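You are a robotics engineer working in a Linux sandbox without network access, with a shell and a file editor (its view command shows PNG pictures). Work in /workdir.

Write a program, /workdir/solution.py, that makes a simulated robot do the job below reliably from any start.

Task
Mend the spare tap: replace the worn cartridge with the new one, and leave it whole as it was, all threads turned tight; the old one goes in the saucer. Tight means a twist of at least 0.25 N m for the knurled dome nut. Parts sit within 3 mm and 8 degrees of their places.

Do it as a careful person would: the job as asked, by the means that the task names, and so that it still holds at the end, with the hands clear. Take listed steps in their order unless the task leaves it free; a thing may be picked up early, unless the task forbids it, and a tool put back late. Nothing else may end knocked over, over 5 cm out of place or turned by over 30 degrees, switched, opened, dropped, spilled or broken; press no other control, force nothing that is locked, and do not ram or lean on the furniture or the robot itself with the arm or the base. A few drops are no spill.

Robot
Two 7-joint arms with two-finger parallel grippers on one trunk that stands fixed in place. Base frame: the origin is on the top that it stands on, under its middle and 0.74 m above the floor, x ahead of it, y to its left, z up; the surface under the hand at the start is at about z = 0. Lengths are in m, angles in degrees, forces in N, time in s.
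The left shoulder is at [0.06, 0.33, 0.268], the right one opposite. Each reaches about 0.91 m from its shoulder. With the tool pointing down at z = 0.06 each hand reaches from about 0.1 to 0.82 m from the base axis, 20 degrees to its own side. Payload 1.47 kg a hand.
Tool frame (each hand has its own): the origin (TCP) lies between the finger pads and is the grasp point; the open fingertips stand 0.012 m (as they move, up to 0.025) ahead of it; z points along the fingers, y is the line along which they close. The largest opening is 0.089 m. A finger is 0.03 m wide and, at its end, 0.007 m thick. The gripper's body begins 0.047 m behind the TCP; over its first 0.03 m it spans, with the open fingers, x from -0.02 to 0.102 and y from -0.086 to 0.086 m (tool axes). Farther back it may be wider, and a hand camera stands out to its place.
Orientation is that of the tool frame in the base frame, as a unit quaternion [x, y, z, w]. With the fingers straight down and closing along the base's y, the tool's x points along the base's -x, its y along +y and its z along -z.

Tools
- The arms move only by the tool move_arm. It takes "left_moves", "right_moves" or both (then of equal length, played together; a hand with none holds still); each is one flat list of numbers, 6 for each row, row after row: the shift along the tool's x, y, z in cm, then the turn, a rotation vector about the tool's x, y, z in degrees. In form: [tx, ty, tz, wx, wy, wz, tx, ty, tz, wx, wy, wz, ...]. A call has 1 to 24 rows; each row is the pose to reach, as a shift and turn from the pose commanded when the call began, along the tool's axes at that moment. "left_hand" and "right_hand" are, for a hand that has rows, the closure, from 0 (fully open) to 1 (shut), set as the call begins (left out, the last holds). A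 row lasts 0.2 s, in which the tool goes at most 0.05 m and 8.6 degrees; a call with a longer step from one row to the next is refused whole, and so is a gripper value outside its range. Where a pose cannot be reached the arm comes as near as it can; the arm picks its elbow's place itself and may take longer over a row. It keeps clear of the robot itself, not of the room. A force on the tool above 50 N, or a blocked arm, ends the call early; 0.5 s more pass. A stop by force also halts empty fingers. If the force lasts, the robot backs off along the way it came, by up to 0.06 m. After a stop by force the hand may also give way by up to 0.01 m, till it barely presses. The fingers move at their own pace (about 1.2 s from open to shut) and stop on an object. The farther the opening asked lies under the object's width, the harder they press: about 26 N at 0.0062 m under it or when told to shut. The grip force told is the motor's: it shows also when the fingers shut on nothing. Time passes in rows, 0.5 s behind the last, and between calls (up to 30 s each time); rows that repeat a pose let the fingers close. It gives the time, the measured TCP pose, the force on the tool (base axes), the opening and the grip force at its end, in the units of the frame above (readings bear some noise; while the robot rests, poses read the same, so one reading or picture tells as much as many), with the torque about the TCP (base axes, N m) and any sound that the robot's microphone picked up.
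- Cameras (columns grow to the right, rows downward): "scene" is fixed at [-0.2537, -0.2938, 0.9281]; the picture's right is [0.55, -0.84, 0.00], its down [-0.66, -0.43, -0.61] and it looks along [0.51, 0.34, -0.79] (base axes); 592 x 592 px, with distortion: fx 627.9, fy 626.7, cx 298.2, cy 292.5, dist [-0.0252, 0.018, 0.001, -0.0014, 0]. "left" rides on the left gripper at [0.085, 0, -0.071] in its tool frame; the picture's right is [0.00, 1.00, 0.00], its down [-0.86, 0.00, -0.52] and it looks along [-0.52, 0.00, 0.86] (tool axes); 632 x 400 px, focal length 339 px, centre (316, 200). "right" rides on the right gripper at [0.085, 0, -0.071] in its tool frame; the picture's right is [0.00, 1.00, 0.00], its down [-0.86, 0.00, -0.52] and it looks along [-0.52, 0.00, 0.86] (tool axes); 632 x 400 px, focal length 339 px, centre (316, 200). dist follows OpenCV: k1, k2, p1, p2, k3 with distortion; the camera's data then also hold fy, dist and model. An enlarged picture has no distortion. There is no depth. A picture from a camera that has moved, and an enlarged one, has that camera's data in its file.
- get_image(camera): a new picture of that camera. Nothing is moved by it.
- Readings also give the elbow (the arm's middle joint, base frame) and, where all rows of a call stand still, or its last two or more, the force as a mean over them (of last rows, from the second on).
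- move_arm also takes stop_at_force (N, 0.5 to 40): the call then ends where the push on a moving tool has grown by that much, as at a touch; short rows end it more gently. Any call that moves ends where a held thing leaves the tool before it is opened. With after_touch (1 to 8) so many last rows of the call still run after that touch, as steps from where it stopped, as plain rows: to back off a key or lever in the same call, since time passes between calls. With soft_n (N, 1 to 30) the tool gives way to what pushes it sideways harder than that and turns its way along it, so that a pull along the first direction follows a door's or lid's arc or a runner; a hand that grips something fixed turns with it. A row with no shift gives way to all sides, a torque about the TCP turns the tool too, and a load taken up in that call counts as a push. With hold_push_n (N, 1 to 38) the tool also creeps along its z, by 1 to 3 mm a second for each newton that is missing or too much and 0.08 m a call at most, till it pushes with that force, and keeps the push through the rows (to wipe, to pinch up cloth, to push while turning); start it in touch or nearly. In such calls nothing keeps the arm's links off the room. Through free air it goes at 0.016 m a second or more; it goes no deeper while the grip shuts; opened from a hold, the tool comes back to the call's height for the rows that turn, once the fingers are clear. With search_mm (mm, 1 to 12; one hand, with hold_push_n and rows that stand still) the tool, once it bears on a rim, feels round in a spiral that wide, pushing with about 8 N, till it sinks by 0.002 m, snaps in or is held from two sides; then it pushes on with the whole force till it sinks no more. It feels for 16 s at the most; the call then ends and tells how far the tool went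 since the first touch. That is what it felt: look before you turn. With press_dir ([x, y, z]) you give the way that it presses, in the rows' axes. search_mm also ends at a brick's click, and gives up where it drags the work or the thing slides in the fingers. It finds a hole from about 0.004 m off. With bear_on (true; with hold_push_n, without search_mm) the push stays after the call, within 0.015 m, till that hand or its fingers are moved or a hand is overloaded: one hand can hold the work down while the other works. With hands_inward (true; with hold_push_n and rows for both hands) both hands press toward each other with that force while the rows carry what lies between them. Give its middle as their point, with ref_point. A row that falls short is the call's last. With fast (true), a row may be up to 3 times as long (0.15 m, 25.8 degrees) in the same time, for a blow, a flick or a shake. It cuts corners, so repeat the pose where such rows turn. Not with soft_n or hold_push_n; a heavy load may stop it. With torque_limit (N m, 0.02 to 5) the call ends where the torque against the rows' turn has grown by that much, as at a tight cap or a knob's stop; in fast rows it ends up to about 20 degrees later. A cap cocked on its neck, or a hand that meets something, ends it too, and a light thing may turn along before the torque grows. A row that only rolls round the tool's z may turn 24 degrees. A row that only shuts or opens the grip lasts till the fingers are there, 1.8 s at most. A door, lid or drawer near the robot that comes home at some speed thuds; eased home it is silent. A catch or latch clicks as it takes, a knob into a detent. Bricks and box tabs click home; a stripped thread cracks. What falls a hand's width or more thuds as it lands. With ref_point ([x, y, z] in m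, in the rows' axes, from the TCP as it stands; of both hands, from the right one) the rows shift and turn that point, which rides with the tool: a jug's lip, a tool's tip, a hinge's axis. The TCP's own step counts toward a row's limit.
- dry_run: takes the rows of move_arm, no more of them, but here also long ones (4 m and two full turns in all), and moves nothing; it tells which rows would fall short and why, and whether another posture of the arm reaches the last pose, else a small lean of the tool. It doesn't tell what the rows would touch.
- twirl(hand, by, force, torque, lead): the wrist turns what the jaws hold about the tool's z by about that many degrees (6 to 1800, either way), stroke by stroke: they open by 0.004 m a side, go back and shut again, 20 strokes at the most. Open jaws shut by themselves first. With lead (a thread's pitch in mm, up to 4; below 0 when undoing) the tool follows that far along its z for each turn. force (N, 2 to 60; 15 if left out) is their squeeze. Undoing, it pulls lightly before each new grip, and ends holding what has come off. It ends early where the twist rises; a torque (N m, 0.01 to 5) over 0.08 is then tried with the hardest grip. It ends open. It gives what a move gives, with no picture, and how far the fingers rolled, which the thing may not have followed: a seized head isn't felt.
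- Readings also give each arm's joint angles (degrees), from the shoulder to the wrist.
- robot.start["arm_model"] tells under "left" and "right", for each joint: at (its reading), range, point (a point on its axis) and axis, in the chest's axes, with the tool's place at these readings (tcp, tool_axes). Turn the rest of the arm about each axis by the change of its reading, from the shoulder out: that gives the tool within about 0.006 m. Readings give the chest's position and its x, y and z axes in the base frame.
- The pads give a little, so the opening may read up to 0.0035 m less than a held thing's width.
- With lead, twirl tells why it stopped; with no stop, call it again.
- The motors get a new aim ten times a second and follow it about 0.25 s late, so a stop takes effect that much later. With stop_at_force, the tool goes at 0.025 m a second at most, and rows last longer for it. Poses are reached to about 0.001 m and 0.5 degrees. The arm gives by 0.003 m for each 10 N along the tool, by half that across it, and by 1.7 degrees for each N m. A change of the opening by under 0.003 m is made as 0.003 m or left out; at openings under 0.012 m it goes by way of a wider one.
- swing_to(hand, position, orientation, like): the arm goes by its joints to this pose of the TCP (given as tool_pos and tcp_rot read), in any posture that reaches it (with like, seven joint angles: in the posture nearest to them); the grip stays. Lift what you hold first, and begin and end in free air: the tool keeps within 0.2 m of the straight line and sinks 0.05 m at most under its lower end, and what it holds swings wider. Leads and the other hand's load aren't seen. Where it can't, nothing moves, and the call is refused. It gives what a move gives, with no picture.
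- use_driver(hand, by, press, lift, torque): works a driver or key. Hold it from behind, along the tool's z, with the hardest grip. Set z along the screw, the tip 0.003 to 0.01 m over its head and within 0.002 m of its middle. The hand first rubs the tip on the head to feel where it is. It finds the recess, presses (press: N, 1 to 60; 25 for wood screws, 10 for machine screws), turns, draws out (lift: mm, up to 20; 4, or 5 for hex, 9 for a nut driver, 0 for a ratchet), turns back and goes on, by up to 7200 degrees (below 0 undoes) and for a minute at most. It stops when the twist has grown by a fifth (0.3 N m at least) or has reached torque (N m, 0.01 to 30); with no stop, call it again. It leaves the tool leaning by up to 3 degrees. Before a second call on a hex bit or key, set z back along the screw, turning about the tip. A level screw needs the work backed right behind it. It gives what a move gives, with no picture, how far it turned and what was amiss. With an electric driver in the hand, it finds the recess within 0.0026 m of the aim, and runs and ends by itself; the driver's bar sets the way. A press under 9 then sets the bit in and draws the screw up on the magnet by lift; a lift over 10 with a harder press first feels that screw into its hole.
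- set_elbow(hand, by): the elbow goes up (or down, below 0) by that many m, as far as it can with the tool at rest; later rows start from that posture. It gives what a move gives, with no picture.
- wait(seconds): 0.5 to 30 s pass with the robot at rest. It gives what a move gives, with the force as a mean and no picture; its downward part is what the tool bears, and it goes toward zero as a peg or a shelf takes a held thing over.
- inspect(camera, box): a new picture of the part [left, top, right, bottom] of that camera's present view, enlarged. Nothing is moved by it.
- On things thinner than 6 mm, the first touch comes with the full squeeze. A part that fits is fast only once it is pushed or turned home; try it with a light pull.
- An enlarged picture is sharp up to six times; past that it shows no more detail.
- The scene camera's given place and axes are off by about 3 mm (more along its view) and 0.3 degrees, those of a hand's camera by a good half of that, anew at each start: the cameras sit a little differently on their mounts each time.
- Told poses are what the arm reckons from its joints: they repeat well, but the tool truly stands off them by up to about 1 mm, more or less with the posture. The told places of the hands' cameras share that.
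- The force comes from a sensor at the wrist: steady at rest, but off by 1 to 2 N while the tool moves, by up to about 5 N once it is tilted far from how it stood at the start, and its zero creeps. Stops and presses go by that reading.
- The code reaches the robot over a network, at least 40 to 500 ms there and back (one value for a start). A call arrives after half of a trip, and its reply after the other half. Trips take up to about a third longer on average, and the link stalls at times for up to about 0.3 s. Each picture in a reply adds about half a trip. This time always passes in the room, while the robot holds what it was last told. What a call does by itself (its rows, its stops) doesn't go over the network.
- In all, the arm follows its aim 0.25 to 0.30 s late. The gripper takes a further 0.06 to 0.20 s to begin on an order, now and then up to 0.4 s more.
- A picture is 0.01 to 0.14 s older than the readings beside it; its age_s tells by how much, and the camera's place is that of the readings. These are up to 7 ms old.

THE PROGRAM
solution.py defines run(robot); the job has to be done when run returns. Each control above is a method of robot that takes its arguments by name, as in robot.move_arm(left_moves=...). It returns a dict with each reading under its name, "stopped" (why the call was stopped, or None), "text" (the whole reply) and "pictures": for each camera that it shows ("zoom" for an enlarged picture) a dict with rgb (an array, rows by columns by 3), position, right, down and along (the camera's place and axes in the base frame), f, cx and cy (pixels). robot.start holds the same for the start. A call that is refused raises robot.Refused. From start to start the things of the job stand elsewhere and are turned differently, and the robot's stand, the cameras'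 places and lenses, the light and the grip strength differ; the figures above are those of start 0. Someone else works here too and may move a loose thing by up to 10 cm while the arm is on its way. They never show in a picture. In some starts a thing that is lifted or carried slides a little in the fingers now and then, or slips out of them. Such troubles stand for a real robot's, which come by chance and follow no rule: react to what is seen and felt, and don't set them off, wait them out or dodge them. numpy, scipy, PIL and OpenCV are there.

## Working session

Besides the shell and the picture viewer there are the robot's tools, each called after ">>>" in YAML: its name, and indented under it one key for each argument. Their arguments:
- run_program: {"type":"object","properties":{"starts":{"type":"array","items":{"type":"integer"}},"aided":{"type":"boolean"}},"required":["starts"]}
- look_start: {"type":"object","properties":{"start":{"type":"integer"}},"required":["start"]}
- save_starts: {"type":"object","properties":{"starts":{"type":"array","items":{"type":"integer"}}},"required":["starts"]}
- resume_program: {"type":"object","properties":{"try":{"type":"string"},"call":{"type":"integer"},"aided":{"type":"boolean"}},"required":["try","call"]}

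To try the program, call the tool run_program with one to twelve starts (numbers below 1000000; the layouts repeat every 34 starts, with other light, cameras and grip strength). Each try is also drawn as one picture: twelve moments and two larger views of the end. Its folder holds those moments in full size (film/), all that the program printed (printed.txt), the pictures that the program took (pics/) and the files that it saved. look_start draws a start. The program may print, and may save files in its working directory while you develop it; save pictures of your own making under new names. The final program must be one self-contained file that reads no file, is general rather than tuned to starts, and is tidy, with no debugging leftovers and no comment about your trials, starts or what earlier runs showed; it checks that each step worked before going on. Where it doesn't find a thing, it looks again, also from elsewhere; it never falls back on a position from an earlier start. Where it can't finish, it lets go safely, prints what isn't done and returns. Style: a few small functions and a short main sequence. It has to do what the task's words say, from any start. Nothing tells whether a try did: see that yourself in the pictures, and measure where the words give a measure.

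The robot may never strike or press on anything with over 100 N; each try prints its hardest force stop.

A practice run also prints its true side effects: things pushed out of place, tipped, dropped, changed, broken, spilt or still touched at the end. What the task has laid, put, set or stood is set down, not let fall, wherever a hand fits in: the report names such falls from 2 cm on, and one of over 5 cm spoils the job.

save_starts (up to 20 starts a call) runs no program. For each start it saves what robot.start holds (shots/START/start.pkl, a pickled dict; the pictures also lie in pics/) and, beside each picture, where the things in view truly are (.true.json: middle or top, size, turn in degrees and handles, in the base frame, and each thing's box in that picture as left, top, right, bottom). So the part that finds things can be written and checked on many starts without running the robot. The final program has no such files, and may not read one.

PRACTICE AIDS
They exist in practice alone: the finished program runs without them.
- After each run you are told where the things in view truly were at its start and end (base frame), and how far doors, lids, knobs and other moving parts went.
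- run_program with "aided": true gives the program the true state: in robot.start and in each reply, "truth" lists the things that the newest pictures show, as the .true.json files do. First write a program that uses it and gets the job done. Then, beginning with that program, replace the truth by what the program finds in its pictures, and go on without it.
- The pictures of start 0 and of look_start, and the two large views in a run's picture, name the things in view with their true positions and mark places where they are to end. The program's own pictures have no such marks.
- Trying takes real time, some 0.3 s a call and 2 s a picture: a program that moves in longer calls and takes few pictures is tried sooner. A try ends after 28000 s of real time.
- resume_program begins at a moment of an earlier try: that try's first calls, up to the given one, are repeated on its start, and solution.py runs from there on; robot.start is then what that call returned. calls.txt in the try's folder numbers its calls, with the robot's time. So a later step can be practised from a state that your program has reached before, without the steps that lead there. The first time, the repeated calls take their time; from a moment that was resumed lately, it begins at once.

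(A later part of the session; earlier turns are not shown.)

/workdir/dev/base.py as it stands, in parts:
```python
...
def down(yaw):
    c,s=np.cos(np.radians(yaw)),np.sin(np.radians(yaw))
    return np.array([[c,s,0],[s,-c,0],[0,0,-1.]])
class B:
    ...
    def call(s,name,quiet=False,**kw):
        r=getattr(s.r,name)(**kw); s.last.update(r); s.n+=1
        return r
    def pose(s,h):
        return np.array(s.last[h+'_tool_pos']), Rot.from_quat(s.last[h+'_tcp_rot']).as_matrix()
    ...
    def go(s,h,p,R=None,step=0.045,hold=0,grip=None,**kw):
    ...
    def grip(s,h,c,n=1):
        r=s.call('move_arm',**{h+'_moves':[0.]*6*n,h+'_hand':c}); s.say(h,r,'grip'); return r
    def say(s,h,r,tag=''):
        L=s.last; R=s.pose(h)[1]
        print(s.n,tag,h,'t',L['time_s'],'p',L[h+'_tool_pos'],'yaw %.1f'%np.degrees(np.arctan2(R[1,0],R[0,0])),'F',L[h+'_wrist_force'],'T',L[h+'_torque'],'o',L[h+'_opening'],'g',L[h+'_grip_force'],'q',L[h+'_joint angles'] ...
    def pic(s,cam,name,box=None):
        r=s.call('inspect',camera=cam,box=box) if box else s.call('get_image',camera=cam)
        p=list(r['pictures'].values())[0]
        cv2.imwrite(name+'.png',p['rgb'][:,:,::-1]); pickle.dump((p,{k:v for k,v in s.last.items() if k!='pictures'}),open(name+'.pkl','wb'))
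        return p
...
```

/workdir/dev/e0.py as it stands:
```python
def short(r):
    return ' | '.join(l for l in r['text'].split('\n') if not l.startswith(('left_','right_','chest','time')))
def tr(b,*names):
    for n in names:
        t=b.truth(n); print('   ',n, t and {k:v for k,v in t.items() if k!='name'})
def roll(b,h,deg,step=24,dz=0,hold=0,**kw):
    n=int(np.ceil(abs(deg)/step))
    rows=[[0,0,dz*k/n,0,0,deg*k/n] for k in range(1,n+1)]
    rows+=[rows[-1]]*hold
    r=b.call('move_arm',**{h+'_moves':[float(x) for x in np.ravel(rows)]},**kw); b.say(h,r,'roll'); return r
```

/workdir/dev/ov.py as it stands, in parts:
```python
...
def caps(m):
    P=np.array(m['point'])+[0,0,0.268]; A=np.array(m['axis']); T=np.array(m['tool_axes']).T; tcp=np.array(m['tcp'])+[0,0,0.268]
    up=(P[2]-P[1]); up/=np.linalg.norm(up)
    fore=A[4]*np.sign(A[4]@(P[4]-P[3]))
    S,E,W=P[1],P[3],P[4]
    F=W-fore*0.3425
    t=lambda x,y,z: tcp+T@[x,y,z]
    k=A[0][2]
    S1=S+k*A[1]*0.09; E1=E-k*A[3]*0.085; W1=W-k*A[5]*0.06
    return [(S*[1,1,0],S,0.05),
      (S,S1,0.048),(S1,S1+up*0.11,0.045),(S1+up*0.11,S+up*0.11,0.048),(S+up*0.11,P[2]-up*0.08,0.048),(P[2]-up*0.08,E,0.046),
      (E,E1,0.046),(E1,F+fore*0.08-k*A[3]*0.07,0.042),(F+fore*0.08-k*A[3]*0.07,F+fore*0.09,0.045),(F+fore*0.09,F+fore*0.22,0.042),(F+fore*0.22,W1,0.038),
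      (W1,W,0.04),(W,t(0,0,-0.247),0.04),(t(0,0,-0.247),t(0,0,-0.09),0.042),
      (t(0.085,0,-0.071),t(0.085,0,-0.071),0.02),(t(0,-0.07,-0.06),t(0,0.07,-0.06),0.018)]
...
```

```bash
for d in $(ls /workdir/runs | tail -2); do cd /workdir/runs/$d; sed -e 's/ q \[.*\] / /' -e 's/right joints allow.*| //' -e 's/STOP stopped in row \([0-9]*\).*/STOP \1/' -e "s/'size.*'yaw/'yaw/" -e 's/ T \[.*\] o/ o/' printed.txt | cut -c1-200 | tail -n +4; done
```

```text
4 grip right t 9.9 p [0.1704, 0.0812, 0.1692] yaw 90.2 F [-0.1, 0.0, 0.4] o 0.0424 g 26.1 
6 go right t 11.3 p [0.1704, 0.0812, 0.1692] yaw 90.2 F [-0.1, -0.2, 0.1] o 0.0424 g 25.7 STOP 4
7 go right t 14.2 p [0.1699, 0.08, 0.1998] yaw 90.2 F [0.2, 0.2, -1.1] o 0.0424 g 26.1 
--- 0 0 0
8 go right t 15.1 p [0.1695, 0.0798, 0.1899] yaw 89.6 F [0.0, 0.1, -1.0] o 0.0424 g 25.6 
9 go right t 16.5 p [0.1697, 0.0802, 0.1851] yaw 89.6 F [0.8, 2.4, -1.8] o 0.0424 g 25.9 STOP 4
10 search right t 35.3 p [0.17, 0.0823, 0.1693] yaw 90.3 F [-0.9, 2.7, 5.7] o 0.0424 g 25.2 
the right tool went since the first touch: [0.0003, 0.0016, -0.0008]
    tap handle {'centre': [0.17, 0.114, 0.167], 'yaw': -90.0, 'tilt': 1, 'foot_top_z': [0.145, 0.189]}
12 go right t 37.1 p [0.1702, 0.0823, 0.1695] yaw 90.3 F [-0.6, 3.1, -0.4] o 0.0424 g 25.6 STOP 5
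13 go right t 39.1 p [0.1708, 0.0801, 0.1893] yaw 90.3 F [0.1, 0.2, -1.4] o 0.0424 g 25.7 
    tap handle {'centre': [0.17, 0.112, 0.187], 'yaw': -90.0, 'tilt': 1, 'foot_top_z': [0.165, 0.209]}
--- 0.002 0 0
15 go right t 40.0 p [0.1722, 0.0797, 0.1902] yaw 89.9 F [0.1, 0.2, -1.2] o 0.0424 g 25.8 
16 go right t 41.5 p [0.1723, 0.0807, 0.1858] yaw 89.9 F [0.0, -0.4, 0.5] o 0.0424 g 25.5 STOP 5
17 search right t 45.9 p [0.1703, 0.0817, 0.1696] yaw 89.8 F [0.0, 0.8, 1.0] o 0.0424 g 25.8 STOP 3
stopped in row 3 (right hand): it sank and bears again, or is held from two sides; the commanded pose is now the measured one
    tap handle {'centre': [0.17, 0.114, 0.167], 'yaw': -90.0, 'tilt': 1, 'foot_top_z': [0.145, 0.189]}
19 go right t 49.2 p [0.1702, 0.0817, 0.181] yaw 89.8 F [0.1, -0.1, -1.5] o 0.0424 g 25.7 
20 go right t 51.2 p [0.1705, 0.0818, 0.2014] yaw 89.8 F [0.1, 0.1, -1.3] o 0.0424 g 25.4 
    tap handle {'centre': [0.17, 0.114, 0.199], 'yaw': -90.0, 'tilt': 1, 'foot_top_z': [0.177, 0.221]}
--- -0.001 0.002 0
22 go right t 52.6 p [0.1692, 0.0818, 0.1901] yaw 89.8 F [0.1, 0.2, -1.2] o 0.0424 g 25.2 
23 go right t 54.1 p [0.1693, 0.0816, 0.1844] yaw 89.8 F [0.5, 0.3, -1.6] o 0.0424 g 25.1 STOP 4
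24 search right t 63.2 p [0.1706, 0.0816, 0.1693] yaw 91.0 F [-0.2, -0.2, 0.3] o 0.0424 g 26.1 STOP 3
stopped in row 3 (right hand): it sank and bears again, or is held from two sides; the commanded pose is now the measured one
    tap handle {'centre': [0.17, 0.115, 0.166], 'yaw': -89.0, 'tilt': 0, 'foot_top_z': [0.145, 0.188]}
26 go right t 66.5 p [0.1703, 0.0814, 0.1807] yaw 91.0 F [-0.1, 0.4, -1.6] o 0.0424 g 25.6 
27 go right t 68.5 p [0.1708, 0.0817, 0.2011] yaw 91.0 F [-0.1, 0.0, -1.2] o 0.0424 g 25.6 
    tap handle {'centre': [0.17, 0.115, 0.198], 'yaw': -89.0, 'tilt': 0, 'foot_top_z': [0.177, 0.219]}
--- 0 0 5
29 go right t 69.8 p [0.1702, 0.0801, 0.1904] yaw 94.9 F [0.0, -0.1, -1.4] o 0.0424 g 25.6 
30 go right t 71.5 p [0.1696, 0.081, 0.184] yaw 94.9 F [-0.2, 0.5, -0.1] o 0.0424 g 25.4 STOP 5
31 search right t 75.9 p [0.17, 0.0816, 0.1691] yaw 93.6 F [-0.3, -0.2, 0.9] o 0.0424 g 25.5 STOP 3
stopped in row 3 (right hand): it sank and bears again, or is held from two sides; the commanded pose is now the measured one
    tap handle {'centre': [0.168, 0.114, 0.166], 'yaw': -86.0, 'tilt': 0, 'foot_top_z': [0.145, 0.187]}
33 go right t 79.3 p [0.17, 0.0817, 0.1813] yaw 93.6 F [0.0, 0.3, -1.4] o 0.0424 g 26.2 
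34 go right t 81.3 p [0.1701, 0.0821, 0.2013] yaw 93.6 F [0.2, 0.0, -1.4] o 0.0424 g 25.9 
    tap handle {'centre': [0.168, 0.115, 0.198], 'yaw': -86.0, 'tilt': 0, 'foot_top_z': [0.177, 0.219]}
4 grip right t 10.4 p [0.1699, 0.0791, 0.1684] yaw 90.0 F [0.1, 0.2, 0.3] o 0.0424 g 27.6 
6 go right t 12.3 p [0.1699, 0.0791, 0.1684] yaw 90.0 F [-0.7, -0.8, 0.2] o 0.0424 g 27.5 STOP 4
7 go right t 15.3 p [0.1704, 0.0803, 0.2] yaw 90.0 F [0.2, 0.2, -1.2] o 0.0424 g 27.3 
--- 0 0 0
8 go right t 16.7 p [0.1698, 0.0799, 0.1903] yaw 90.0 F [0.1, 0.1, -1.0] o 0.0424 g 27.8 
9 go right t 18.4 p [0.1699, 0.0795, 0.1839] yaw 90.0 F [0.0, -0.2, 0.0] o 0.0424 g 27.4 STOP 5
10 search right t 21.6 p [0.1697, 0.0788, 0.1697] yaw 90.0 F [0.0, -0.3, 1.1] o 0.0424 g 27.5 STOP 3
stopped in row 3 (right hand): it sank and bears again, or is held from two sides; the commanded pose is now the measured one
    tap handle {'centre': [0.17, 0.115, 0.166], 'yaw': -90.0, 'tilt': 0, 'foot_top_z': [0.145, 0.188]}
12 go right t 25.4 p [0.1699, 0.079, 0.1809] yaw 90.0 F [0.0, 0.1, -1.0] o 0.0424 g 27.8 
13 go right t 27.5 p [0.1695, 0.079, 0.2014] yaw 90.0 F [-0.1, 0.2, -1.2] o 0.0424 g 27.9 
    tap handle {'centre': [0.17, 0.115, 0.198], 'yaw': -90.0, 'tilt': 0, 'foot_top_z': [0.177, 0.22]}
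--- 0.002 0 0
15 go right t 29.3 p [0.1725, 0.0808, 0.1901] yaw 90.0 F [-0.2, 0.1, -0.9] o 0.0424 g 27.2 
16 go right t 31.0 p [0.1722, 0.0803, 0.1859] yaw 90.0 F [0.0, 0.1, 0.6] o 0.0424 g 27.6 STOP 5
17 search right t 37.6 p [0.1702, 0.0788, 0.1696] yaw 90.0 F [0.0, -0.2, 1.5] o 0.0424 g 27.7 STOP 3
stopped in row 3 (right hand): it sank and bears again, or is held from two sides; the commanded pose is now the measured one
    tap handle {'centre': [0.17, 0.115, 0.167], 'yaw': -90.0, 'tilt': 1, 'foot_top_z': [0.145, 0.188]}
19 go right t 41.3 p [0.1703, 0.079, 0.1813] yaw 90.0 F [-0.1, 0.0, -0.9] o 0.0424 g 27.9 
20 go right t 43.5 p [0.1706, 0.0792, 0.2021] yaw 90.0 F [0.0, 0.4, -1.0] o 0.0424 g 27.7 
    tap handle {'centre': [0.171, 0.115, 0.199], 'yaw': -90.0, 'tilt': 1, 'foot_top_z': [0.178, 0.221]}
--- -0.001 0.002 0
22 go right t 45.2 p [0.1685, 0.0822, 0.1893] yaw 90.0 F [-0.2, 0.3, -0.7] o 0.0424 g 28.3 
23 go right t 46.7 p [0.1686, 0.082, 0.186] yaw 89.8 F [0.2, 0.1, 0.4] o 0.0424 g 27.5 STOP 4
24 search right t 53.0 p [0.1698, 0.0788, 0.1696] yaw 90.2 F [-0.1, -0.2, 1.2] o 0.0424 g 27.6 STOP 3
stopped in row 3 (right hand): it sank and bears again, or is held from two sides; the commanded pose is now the measured one
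    tap handle {'centre': [0.17, 0.115, 0.167], 'yaw': -90.0, 'tilt': 0, 'foot_top_z': [0.145, 0.188]}
26 go right t 56.8 p [0.17, 0.0789, 0.1813] yaw 90.0 F [0.1, 0.4, -1.1] o 0.0424 g 27.5 
27 go right t 59.0 p [0.17, 0.0794, 0.2011] yaw 90.0 F [-0.2, 0.2, -1.2] o 0.0424 g 27.4 
    tap handle {'centre': [0.17, 0.115, 0.198], 'yaw': -90.0, 'tilt': 0, 'foot_top_z': [0.177, 0.219]}
--- 0 0 5
29 go right t 60.7 p [0.17, 0.0795, 0.1904] yaw 95.2 F [0.0, 0.1, -1.0] o 0.0424 g 27.6 
30 go right t 62.4 p [0.1698, 0.0792, 0.1842] yaw 95.1 F [-0.1, -0.2, -0.1] o 0.0424 g 28.2 STOP 5
31 search right t 66.5 p [0.1703, 0.0789, 0.1696] yaw 94.0 F [0.2, 0.6, 1.2] o 0.0424 g 27.7 STOP 3
stopped in row 3 (right hand): it sank and bears again, or is held from two sides; the commanded pose is now the measured one
    tap handle {'centre': [0.168, 0.114, 0.167], 'yaw': -86.0, 'tilt': 0, 'foot_top_z': [0.145, 0.188]}
33 go right t 70.2 p [0.1701, 0.079, 0.1813] yaw 94.0 F [0.1, 0.2, -1.4] o 0.0424 g 27.6 
34 go right t 72.3 p [0.1701, 0.079, 0.2013] yaw 94.0 F [-0.2, 0.4, -1.4] o 0.0424 g 27.3 
    tap handle {'centre': [0.168, 0.114, 0.198], 'yaw': -86.0, 'tilt': 0, 'foot_top_z': [0.177, 0.22]}
```

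```bash
cd /workdir; python3 - <<'EOF'
s=open('dev/base.py').read()
a=s.index("        print(s.n,tag"); b=s.index("    def pic")
s=s[:a]+'''        extra=[l for l in r['text'].split('\\n') if l and not l.startswith(('left_','right_','chest','time','left joints','right joints','stopped in'))]
        print(s.n,tag,'p',L[h+'_tool_pos'],'y%.1f'%np.degrees(np.arctan2(R[1,0],R[0,0])),'F',L[h+'_wrist_force'],'Tz',L[h+'_torque'][2],'o',L[h+'_opening'],('STOP '+str(r['stopped'])[28:60]) if r['stopped'] else '',*extra)
'''+s[b:]
open('dev/base.py','w').write(s)
s=open('dev/e0.py').read()
s=s.replace("{k:v for k,v in t.items() if k!='name'}","[t['centre'],t['yaw'],t['tilt'],t['foot_top_z']]")
open('dev/e0.py','w').write(s)
EOF
cat > dev/e1.py <<'EOF'
def run(robot):
    b=B(robot); h='right'
    b.go('left',[0.25,0.55,0.45])
    b.go(h,[0.17,0.08,0.30],down(90))
    b.go(h,[0.17,0.08,0.168],down(90))
    b.grip(h,1.0)
    for k in range(1,8):
        r=b.call('move_arm',right_moves=[0,0,-0.1,0,0,0]*2); b.say(h,r,'pull')
        if b.pose(h)[0][2]>0.173: break
    b.go(h,[0.17,0.08,0.2],down(90),step=0.003)
    b.go(h,[0.17,0.08,0.19],down(90),step=0.005)
    r=b.go(h,[0.17,0.08,0.16],down(90),step=0.002,stop_at_force=3)
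    r=b.call('move_arm',right_moves=[0.]*6*3,hold_push_n=10,search_mm=4); b.say(h,r,'search')
    b.pic(h,'a0'); tr(b,'tap handle')
    b.grip(h,0.2); b.go(h,[0.17,0.08,0.21]); b.grip(h,1)
    b.go(h,[0.17,0.08,0.17],step=0.003,stop_at_force=3)
    for k in range(1,12):
        r=b.call('move_arm',right_moves=[0,0,0.1,0,0,0]*2); b.say(h,r,'push')
        if b.last['right_wrist_force'][2]>34: break
    b.go(h,[0.17,0.08,0.21]); b.grip(h,0.1); b.pic(h,'a0'); tr(b,'tap handle')
    b.go(h,[0.17,0.08,0.168],down(90))
    b.grip(h,1.0)
    for k in range(1,4):
        r=b.call('move_arm',right_moves=[0,0,-0.1,0,0,0]*2); b.say(h,r,'pull')
EOF
cat dev/base.py dev/e0.py dev/e1.py > solution.py
```

```text
(no output)
```

>>> run_program:
  starts: [68]
  aided: true

```text
start 68: the program ran to its end; ended at 56 s after 37 calls; force stops 0; side effects: tap handle is still touched; picture: runs/013_start68/film.png
truly, at the start (base frame, m): new cartridge middle [0.238, -0.064, 0.033], turned 96.0 degrees; knurled dome nut middle [0.17, 0.08, 0.128], turned -90.0 degrees; tap handle middle [0.17, 0.115, 0.165], turned -90.0 degrees; scrap tray top [0.19, -0.21, 0.004], turned -90.0 degrees; leaflet middle [0.439, 0.171, 0.133], turned -95.0 degrees; saucer middle [0.19, -0.21, 0.012], turned -90.0 degrees
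truly, at the end (base frame, m): new cartridge middle [0.238, -0.064, 0.033], turned 96.0 degrees; knurled dome nut middle [0.17, 0.08, 0.128], turned -90.0 degrees; tap handle middle [0.17, 0.115, 0.165], turned -90.0 degrees; scrap tray top [0.19, -0.21, 0.004], turned -90.0 degrees; leaflet middle [0.439, 0.171, 0.133], turned -95.0 degrees; saucer middle [0.19, -0.21, 0.012], turned -90.0 degrees
 0.1723] y90.0 F [0.3, -1.6, -0.7] Tz 0.0 o 0.0424  heard: pop
8 pull p [0.17, 0.0795, 0.1725] y90.0 F [-0.1, -0.2, -1.2] Tz -0.01 o 0.0424 
9 pull p [0.1701, 0.0793, 0.1737] y90.0 F [-0.2, -0.3, -1.4] Tz 0.0 o 0.0424 
10 go p [0.1696, 0.0805, 0.1997] y90.0 F [-0.1, -0.2, -1.3] Tz 0.0 o 0.0424 
11 go p [0.1705, 0.0796, 0.1893] y90.0 F [-0.3, 0.0, -0.7] Tz 0.0 o 0.0424 
12 go p [0.17, 0.0801, 0.1839] y90.0 F [0.0, -0.3, -0.9] Tz 0.0 o 0.0424 STOP ): the force on the tool changed
13 search p [0.1699, 0.079, 0.1691] y90.0 F [-0.5, -0.6, 0.8] Tz 0.0 o 0.0424 STOP ): it sank and bears again, or i the right tool went since the first touch: [-0.0002, -0.0012, -0.0146]
    tap handle [[0.17, 0.114, 0.166], -90.0, 0, [0.145, 0.187]]
15 grip p [0.1699, 0.0791, 0.169] y90.0 F [0.0, -0.2, -0.1] Tz 0.0 o 0.0712 
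16 go p [0.1697, 0.0806, 0.2099] y90.0 F [0.0, 0.0, 0.0] Tz 0.0 o 0.0712 
17 grip p [0.1697, 0.0805, 0.2099] y90.0 F [-0.1, -0.3, 0.0] Tz 0.0 o 0.0 
18 go p [0.1699, 0.0804, 0.197] y90.0 F [0.2, -0.7, 0.7] Tz 0.0 o 0.0 STOP ): the force on the tool changed
19 push p [0.1699, 0.0807, 0.1969] y90.0 F [0.2, -0.5, 2.3] Tz 0.0 o 0.0 
20 push p [0.1699, 0.0808, 0.1969] y90.0 F [-0.4, -1.4, 4.7] Tz 0.0 o 0.0 
21 push p [0.17, 0.0807, 0.1969] y90.0 F [-1.5, -1.1, 6.1] Tz 0.0 o 0.0 
22 push p [0.17, 0.0808, 0.1968] y90.0 F [-0.9, -3.7, 8.5] Tz 0.0 o 0.0 
23 push p [0.17, 0.0808, 0.1968] y90.0 F [-2.3, -3.0, 9.7] Tz 0.0 o 0.0 
24 push p [0.17, 0.0809, 0.1967] y90.0 F [-1.8, -5.5, 12.3] Tz 0.0 o 0.0 
25 push p [0.1701, 0.0809, 0.1967] y90.0 F [-2.9, -5.0, 14.1] Tz 0.0 o 0.0 
26 push p [0.17, 0.0809, 0.1966] y90.0 F [-1.9, -4.6, 15.1] Tz 0.0 o 0.0 
27 push p [0.1699, 0.0805, 0.1956] y90.1 F [-3.8, -7.2, 16.5] Tz 0.0 o 0.0  heard: snap
28 push p [0.1699, 0.0805, 0.1956] y90.1 F [-2.9, -9.4, 18.5] Tz 0.03 o 0.0 
29 push p [0.1699, 0.0805, 0.1956] y90.1 F [-3.2, -10.3, 20.5] Tz 0.04 o 0.0 
30 go p [0.1707, 0.0796, 0.1991] y90.0 F [-0.1, -0.1, -0.2] Tz -0.01 o 0.0 
31 grip p [0.1707, 0.0795, 0.2005] y90.0 F [-0.2, -0.1, 0.0] Tz 0.0 o 0.0804 
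    tap handle [[0.17, 0.115, 0.165], -90.0, 0, [0.144, 0.186]]
33 go p [0.1692, 0.0802, 0.1681] y90.0 F [-0.5, -0.1, -0.1] Tz 0.0 o 0.0804 
34 grip p [0.1698, 0.08, 0.1679] y89.8 F [0.0, -0.1, -0.1] Tz 0.0 o 0.0424 
35 pull p [0.1698, 0.08, 0.1679] y90.0 F [0.6, 1.8, -2.6] Tz 0.0 o 0.0424 
36 pull p [0.1698, 0.08, 0.1679] y90.0 F [0.6, 2.2, -5.9] Tz 0.01 o 0.0424 
37 pull p [0.1698, 0.08, 0.168] y90.0 F [0.9, 2.8, -8.7] Tz 0.01 o 0.0424
```

```bash
for d in $(ls /workdir/runs | tail -1); do cd /workdir/runs/$d; head -n -12 printed.txt | cut -c1-200 | tail -n +4; done
```

```text
4 grip p [0.1696, 0.0792, 0.168] y90.0 F [-0.3, -0.2, 0.2] Tz 0.01 o 0.0424 
5 pull p [0.1696, 0.0792, 0.168] y90.0 F [0.2, 1.4, -2.6] Tz 0.01 o 0.0424 
6 pull p [0.1697, 0.0792, 0.168] y90.0 F [0.5, 2.1, -5.4] Tz 0.01 o 0.0424 
7 pull p [0.1701, 0.0795, 0.1723] y90.0 F [0.3, -1.6, -0.7] Tz 0.0 o 0.0424  heard: pop
8 pull p [0.17, 0.0795, 0.1725] y90.0 F [-0.1, -0.2, -1.2] Tz -0.01 o 0.0424 
9 pull p [0.1701, 0.0793, 0.1737] y90.0 F [-0.2, -0.3, -1.4] Tz 0.0 o 0.0424 
10 go p [0.1696, 0.0805, 0.1997] y90.0 F [-0.1, -0.2, -1.3] Tz 0.0 o 0.0424 
11 go p [0.1705, 0.0796, 0.1893] y90.0 F [-0.3, 0.0, -0.7] Tz 0.0 o 0.0424 
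12 go p [0.17, 0.0801, 0.1839] y90.0 F [0.0, -0.3, -0.9] Tz 0.0 o 0.0424 STOP ): the force on the tool changed
13 search p [0.1699, 0.079, 0.1691] y90.0 F [-0.5, -0.6, 0.8] Tz 0.0 o 0.0424 STOP ): it sank and bears again, or i the right tool went since the first touch: [-0.0002, -0.0012, -0.0146]
    tap handle [[0.17, 0.114, 0.166], -90.0, 0, [0.145, 0.187]]
15 grip p [0.1699, 0.0791, 0.169] y90.0 F [0.0, -0.2, -0.1] Tz 0.0 o 0.0712 
16 go p [0.1697, 0.0806, 0.2099] y90.0 F [0.0, 0.0, 0.0] Tz 0.0 o 0.0712 
17 grip p [0.1697, 0.0805, 0.2099] y90.0 F [-0.1, -0.3, 0.0] Tz 0.0 o 0.0 
18 go p [0.1699, 0.0804, 0.197] y90.0 F [0.2, -0.7, 0.7] Tz 0.0 o 0.0 STOP ): the force on the tool changed
19 push p [0.1699, 0.0807, 0.1969] y90.0 F [0.2, -0.5, 2.3] Tz 0.0 o 0.0 
20 push p [0.1699, 0.0808, 0.1969] y90.0 F [-0.4, -1.4, 4.7] Tz 0.0 o 0.0 
21 push p [0.17, 0.0807, 0.1969] y90.0 F [-1.5, -1.1, 6.1] Tz 0.0 o 0.0 
22 push p [0.17, 0.0808, 0.1968] y90.0 F [-0.9, -3.7, 8.5] Tz 0.0 o 0.0 
23 push p [0.17, 0.0808, 0.1968] y90.0 F [-2.3, -3.0, 9.7] Tz 0.0 o 0.0 
24 push p [0.17, 0.0809, 0.1967] y90.0 F [-1.8, -5.5, 12.3] Tz 0.0 o 0.0 
25 push p [0.1701, 0.0809, 0.1967] y90.0 F [-2.9, -5.0, 14.1] Tz 0.0 o 0.0 
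```

```bash
cd /workdir
cat > dev/kin.py <<'EOF'
def beads(radius, *points):
    """Balls (x, y, z, r) that fill a tube through the points."""
    out = []
    for a, b in zip(points, points[1:] or points):
        a, b = np.array(a, float), np.array(b, float)
        out += list(np.linspace(a, b, 1 + int(np.ceil(norm(b - a) / (0.9 * radius)))))
    return np.c_[np.array(out), np.full(len(out), radius)]


def carried(pose, balls):
    return np.c_[apply(pose, balls[:, :3]), balls[:, 3]]


def gaps(centres, radii, balls):
    """Least gap between each set of balls (n, k, 3) and the other balls."""
    if not len(balls):
        return np.ones(len(centres))
    d = cdist(centres.reshape(-1, 3), balls[:, :3]) - balls[:, 3]
    return (d.min(1).reshape(centres.shape[:2]) - radii).min(1)


MAST = np.vstack([beads(0.02, (0, 0, 0.11), (-0.17, 0, 0.74)), beads(0.07, (-0.13, 0, 0.82)),
                  beads(0.048, (0, 0, 0), (0, 0, 0.06)),
                  beads(0.018, (-0.1, 0.012, 0.105), (0.058, 0.012, 0.105), (0.058, -0.012, 0.105), (-0.1, -0.012, 0.105))])


def hand_balls(opening):
    """The gripper in its tool frame."""
    tip, y = 0.025 - 0.013 * (opening / WIDE) ** 2, opening / 2
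    parts = [beads(0.038, (0, -0.02, -0.087), (0, 0.02, -0.087)), beads(0.044, (0, 0, -0.13)),
             beads(0.02, (-0.04, 0, -0.11)), beads(0.022, (0.083, 0, -0.071), (0.05, 0, -0.11))]
    for s in (-1, 1):
        parts += [beads(0.02, (0, s * (y + 0.022), -0.052)), beads(0.015, (0, s * (y + 0.008), tip - 0.035)),
                  beads(0.007, (-0.009, s * (y + 0.003), tip - 0.007), (0.009, s * (y + 0.003), tip - 0.007))]
    return np.vstack(parts)


class Chain:
    """One arm's kinematics and outline, for many postures at once."""

    def __init__(self, model, chest):
        self.at = np.radians(model["at"])
        self.low, self.high = np.radians(model["range"]).T
        self.point, self.axis = np.array(model["point"]) + chest, np.array(model["axis"])
        self.axis /= norm(self.axis, axis=1, keepdims=True)
        self.tool = frame(np.array(model["tcp"]) + chest, Rot.from_matrix(np.array(model["tool_axes"]).T).as_matrix())
        shoulder, top, elbow, wrist = self.point[1:5]
        side = self.axis[[1, 3, 5]] * self.axis[0, 2]
        up = (top - shoulder) / norm(top - shoulder)
        fore = self.axis[4] * np.sign(self.axis[4] @ (wrist - elbow))
        housing, neck, root = shoulder + 0.085 * side[0], shoulder + 0.11 * up, wrist - 0.255 * fore
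        links = [beads(0.048, shoulder, housing), beads(0.046, housing + 0.05 * up, housing + 0.11 * up, neck),
                 beads(0.046, neck, top - 0.08 * up, elbow, elbow - 0.085 * side[1]),
                 beads(0.043, elbow - 0.085 * side[1], root - 0.07 * side[1], root),
                 beads(0.04, root, wrist - 0.12 * fore, wrist - 0.06 * side[2], wrist),
                 beads(0.04, wrist, *apply(self.tool, [(0, 0, -0.247), (0, 0, -0.17)]))]
        self.balls = np.vstack(links)
        self.link = np.repeat(range(6), [len(b) for b in links])
        self.column = beads(0.052, shoulder * (1, 1, 0), shoulder - (0, 0, 0.05))

    def frames(self, q):
        """How each link has moved, (n, 7, 4, 4)."""
        step = np.tile(np.eye(4), (len(q), 7, 1, 1))
        turns = Rot.from_rotvec(((q - self.at)[..., None] * self.axis).reshape(-1, 3))
        step[..., :3, :3] = turns.as_matrix().reshape(-1, 7, 3, 3)
        step[..., :3, 3] = self.point - np.einsum("nkij,kj->nki", step[..., :3, :3], self.point)
        for k in range(1, 7):
            step[:, k] = step[:, k - 1] @ step[:, k]
        return step

    def poses(self, q):
        return self.frames(q)[:, 6] @ self.tool

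    def solve(self, goal, q, steps=30):
        """Postures near the seeds q for the goal pose(s), and which of them got there."""
        for _ in range(steps):
            f = self.frames(q)
            now = f[:, 6] @ self.tool
            turn = Rot.from_matrix(goal[..., :3, :3] @ now[:, :3, :3].transpose(0, 2, 1)).as_rotvec()
            error = np.c_[goal[..., :3, 3] - now[:, :3, 3], 0.2 * turn]
            axes = np.einsum("nkij,kj->nki", f[..., :3, :3], self.axis)
            points = np.einsum("nkij,kj->nki", f[..., :3, :3], self.point) + f[..., :3, 3]
            jac = np.concatenate([np.cross(axes, now[:, None, :3, 3] - points), 0.2 * axes], 2)
            dq = (jac @ np.linalg.solve(jac.transpose(0, 2, 1) @ jac + 2e-4 * np.eye(6), error[..., None]))[..., 0]
            q = np.clip(q + dq / np.maximum(1, abs(dq).max(1, keepdims=True) / 0.5), self.low, self.high)
        return q, norm(error, axis=1) < 0.001

    def outline(self, q, hand):
        """Centres (n, k, 3), radii and link numbers of the balls of the arm and of `hand`."""
        balls = np.vstack([self.balls, carried(self.tool, hand)])
        link = np.r_[self.link, np.full(len(hand), 6)]
        f = self.frames(q)[:, link]
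        return np.einsum("nkij,kj->nki", f[..., :3, :3], balls[:, :3]) + f[..., :3, 3], balls[:, 3], link

    def gap(self, q, hand, others):
        """Least gap from the arm to itself and to the rest of the robot."""
        centres, radii, link = self.outline(q, hand)
        near, far = link <= 1, link >= 4
        own = norm(centres[:, near, None] - centres[:, None, far], axis=3) - radii[near, None] - radii[far]
        return np.min([own.min((1, 2)), gaps(centres[:, link >= 2], radii[link >= 2], self.column),
                       gaps(centres, radii, others)], 0)
EOF
cat > dev/head.py <<'EOF'
import cv2
import numpy as np
from numpy.linalg import inv, norm
from scipy import ndimage
from scipy.optimize import least_squares
from scipy.spatial import cKDTree
from scipy.spatial.distance import cdist
from scipy.spatial.transform import Rotation as Rot

WIDE = 0.089


def frame(position=(0, 0, 0), axes=np.eye(3)):
    pose = np.eye(4)
    pose[:3, :3], pose[:3, 3] = axes, position
    return pose


def turn(axis, degrees):
    return frame(axes=Rot.from_euler(axis, degrees, degrees=True).as_matrix())


def apply(pose, points):
    return np.asarray(points) @ pose[:3, :3].T + pose[:3, 3]


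DOWN = turn("x", 180)
EOF
cat > dev/t_kin.py <<'EOF'
import pickle, json, time
exec(open('dev/head.py').read()); exec(open('dev/kin.py').read())
np.set_printoptions(precision=3, suppress=True, linewidth=200)
def load(s):
    d=pickle.load(open(f'shots/{s}/start.pkl','rb')); T={}
    for c in ['scene','left','right']:
        for t in json.load(open(f'shots/{s}/pics/000_{c}.true.json'))['things']: T[t['name']]=t
    return d,T
d,T=load(0)
C={h:Chain(d['arm_model'][h],np.array(d['chest position'])) for h in ('left','right')}
PARK=np.radians([[-150,0,90,75,0,105,0]])
print(len(C['right'].balls),len(hand_balls(.05)),len(MAST))
q=np.radians([[88.2,-89.1,-65.9,178.7,-65.8,89.7,-93],[89.9,-91.0,-61.6,177.5,-61.6,92.2,-92.4],[38.1, -67.0, 3.3, 163.3, 3.1, 83.8, -141.1],[42.7, -2.7, -28.8, 161.4, -3.6, 21.0, -72.7]])
print(C['right'].poses(q)[:,:3,3], C['right'].gap(q,hand_balls(0.01),MAST))
for h in C: print(C[h].poses(PARK))
rng=np.random.default_rng(0)
def best(h,goal,op):
    o='left' if h=='right' else 'right'
    c,r,_=C[o].outline(PARK,hand_balls(WIDE)); others=np.vstack([MAST,C[o].column,np.c_[c[0],r]])
    seeds=rng.uniform(np.radians([-170,-80,-170,60,-170,-90,-170]),np.radians([170,60,170,170,170,130,170]),(150,7))
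    q,ok=C[h].solve(goal,seeds); q=q[ok]
    if not len(q): return -1,None
    m=np.degrees(np.minimum(q-C[h].low,C[h].high-q).min(1)); q=q[m>4]
    if not len(q): return -1,None
    g=C[h].gap(q,hand_balls(op),others); k=g.argmax(); return g[k],np.degrees(q[k])
if __name__=='__main__':
  t=time.time()
  for tap in [(0.17,0.08),(0.17,0.13),(0.17,0.18),(0.17,-0.02),(0.13,0.02),(0.08,0.17)]:
    for h in C: print(tap,h,[int(1000*best(h,frame(tap+(0.137,))@turn('z',y)@DOWN,0.065)[0]) for y in range(0,360,30)])
  print(time.time()-t)
  for s in [1,5,8,9,25,27,32,26,18,28,30]:
    d,T=load(s); c=T['new cartridge']; p=c['centre'][:2]; sa=T.get('scrap tray',{}).get('top') or T['saucer']['centre']
    for h in C: print(s,h,'cart',p,[int(1000*best(h,frame(p+[0.073])@turn('z',c['yaw']-90+y)@DOWN,0.035)[0]) for y in range(0,360,90)],'saucer',sa[:2],[int(1000*best(h,frame(sa[:2]+[0.077])@turn('z',y)@DOWN,0.035)[0]) for y in range(0,360,90)])
EOF
python3 dev/t_kin.py
```

```text
51 21 67
[[ 0.191 -0.21   0.077]
 [ 0.19  -0.21   0.091]
 [ 0.189 -0.211  0.223]
 [ 0.361 -0.251  0.024]] [0.024 0.022 0.039 0.062]
[[[ 0.5    0.866 -0.     0.28 ]
  [ 0.866 -0.5    0.     0.711]
  [ 0.    -0.    -1.     0.478]
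  [ 0.     0.     0.     1.   ]]]
[[[ 0.5   -0.866 -0.     0.28 ]
  [-0.866 -0.5   -0.    -0.71 ]
  [ 0.     0.    -1.     0.478]
  [ 0.     0.     0.     1.   ]]]
(0.17, 0.08) left [61, 61, 60, 60, 61, 57, 60, 61, 56, 61, 61, 61]
(0.17, 0.08) right [61, 61, 61, 61, 61, 61, 61, 61, 61, 61, 61, 61]
(0.17, 0.13) left [61, 61, 60, 61, 55, 60, 61, 61, 61, 61, 61, 61]
(0.17, 0.13) right [61, 61, 61, 61, 61, 61, 61, 61, 61, 61, 61, 61]
(0.17, 0.18) left [55, 59, 59, 55, 30, 41, 57, 59, 59, 59, 56, 57]
(0.17, 0.18) right [60, 60, 60, 55, 30, 41, 60, 60, 60, 60, 60, 60]
(0.17, -0.02) left [61, 61, 54, 54, 56, 61, 61, 61, 54, 54, 56, 61]
(0.17, -0.02) right [61, 61, 54, 54, 56, 61, 61, 61, 54, 54, 56, 61]
(0.13, 0.02) left [41, 36, 20, 17, 17, 26, 31, 36, 20, 17, 17, 26]
(0.13, 0.02) right [41, 36, 20, 17, 17, 26, 31, 36, 20, 17, 17, 26]
(0.08, 0.17) left [36, 41, 33, 6, 17, 51, 36, 41, 58, 53, 52, 51]
(0.08, 0.17) right [36, 41, 33, 6, 17, 51, 36, 41, 60, 53, 56, 51]
5.141320705413818
1 left cart [0.048, 0.129] [12, 42, 45, 41] saucer [0.166, -0.138] [60, 60, 60, 60]
1 right cart [0.048, 0.129] [12, 42, 45, 42] saucer [0.166, -0.138] [61, 61, 56, 61]
5 left cart [0.014, -0.1] [14, -14, 14, 28] saucer [0.19, -0.21] [58, 58, 56, 58]
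5 right cart [0.014, -0.1] [14, -14, 14, 28] saucer [0.19, -0.21] [61, 60, 56, 61]
8 left cart [0.039, 0.094] [9, -7, 9, 34] saucer [0.19, -0.16] [60, 60, 60, 60]
8 right cart [0.039, 0.094] [9, -7, 9, 34] saucer [0.19, -0.16] [57, 61, 61, 60]
9 left cart [0.005, -0.125] [43, 50, 43, 16] saucer [0.178, -0.196] [58, 58, 58, 55]
9 right cart [0.005, -0.125] [43, 47, 41, 16] saucer [0.178, -0.196] [60, 56, 61, 55]
25 left cart [0.089, -0.197] [28, 28, -5, 28] saucer [0.206, -0.072] [61, 61, 58, 61]
25 right cart [0.089, -0.197] [28, 28, -5, 28] saucer [0.206, -0.072] [61, 61, 58, 61]
27 left cart [0.12, -0.177] [55, 55, 55, 17] saucer [0.171, 0.004] [61, 39, 12, 39]
27 right cart [0.12, -0.177] [55, 55, 55, 17] saucer [0.171, 0.004] [61, 39, 12, 39]
32 left cart [0.103, -0.228] [-22, 4, 4, 4] saucer [0.202, -0.086] [61, 61, 61, 61]
32 right cart [0.103, -0.228] [-22, 4, 4, 4] saucer [0.202, -0.086] [61, 60, 61, 61]
26 left cart [0.076, 0.147] [45, 59, 33, 58] saucer [0.19, -0.11] [61, 61, 61, 61]
26 right cart [0.076, 0.147] [45, 60, 33, 60] saucer [0.19, -0.11] [61, 61, 60, 61]
18 left cart [0.245, 0.303] [61, 61, 61, 61] saucer [0.06, 0.46] [18, 18, 18, -23]
18 right cart [0.245, 0.303] [50, 50, 50, 50] saucer [0.06, 0.46] [-1000, -1000, -1000, -1000]
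28 left cart [0.232, -0.066] [61, 61, 61, 61] saucer [0.106, -0.184] [44, 44, 44, 5]
28 right cart [0.232, -0.066] [61, 61, 61, 61] saucer [0.106, -0.184] [44, 44, 44, 5]
30 left cart [0.183, -0.056] [61, 36, 61, 61] saucer [0.091, -0.189] [34, 34, 34, -5]
30 right cart [0.183, -0.056] [60, 36, 60, 61] saucer [0.091, -0.189] [34, 34, 34, -5]
```

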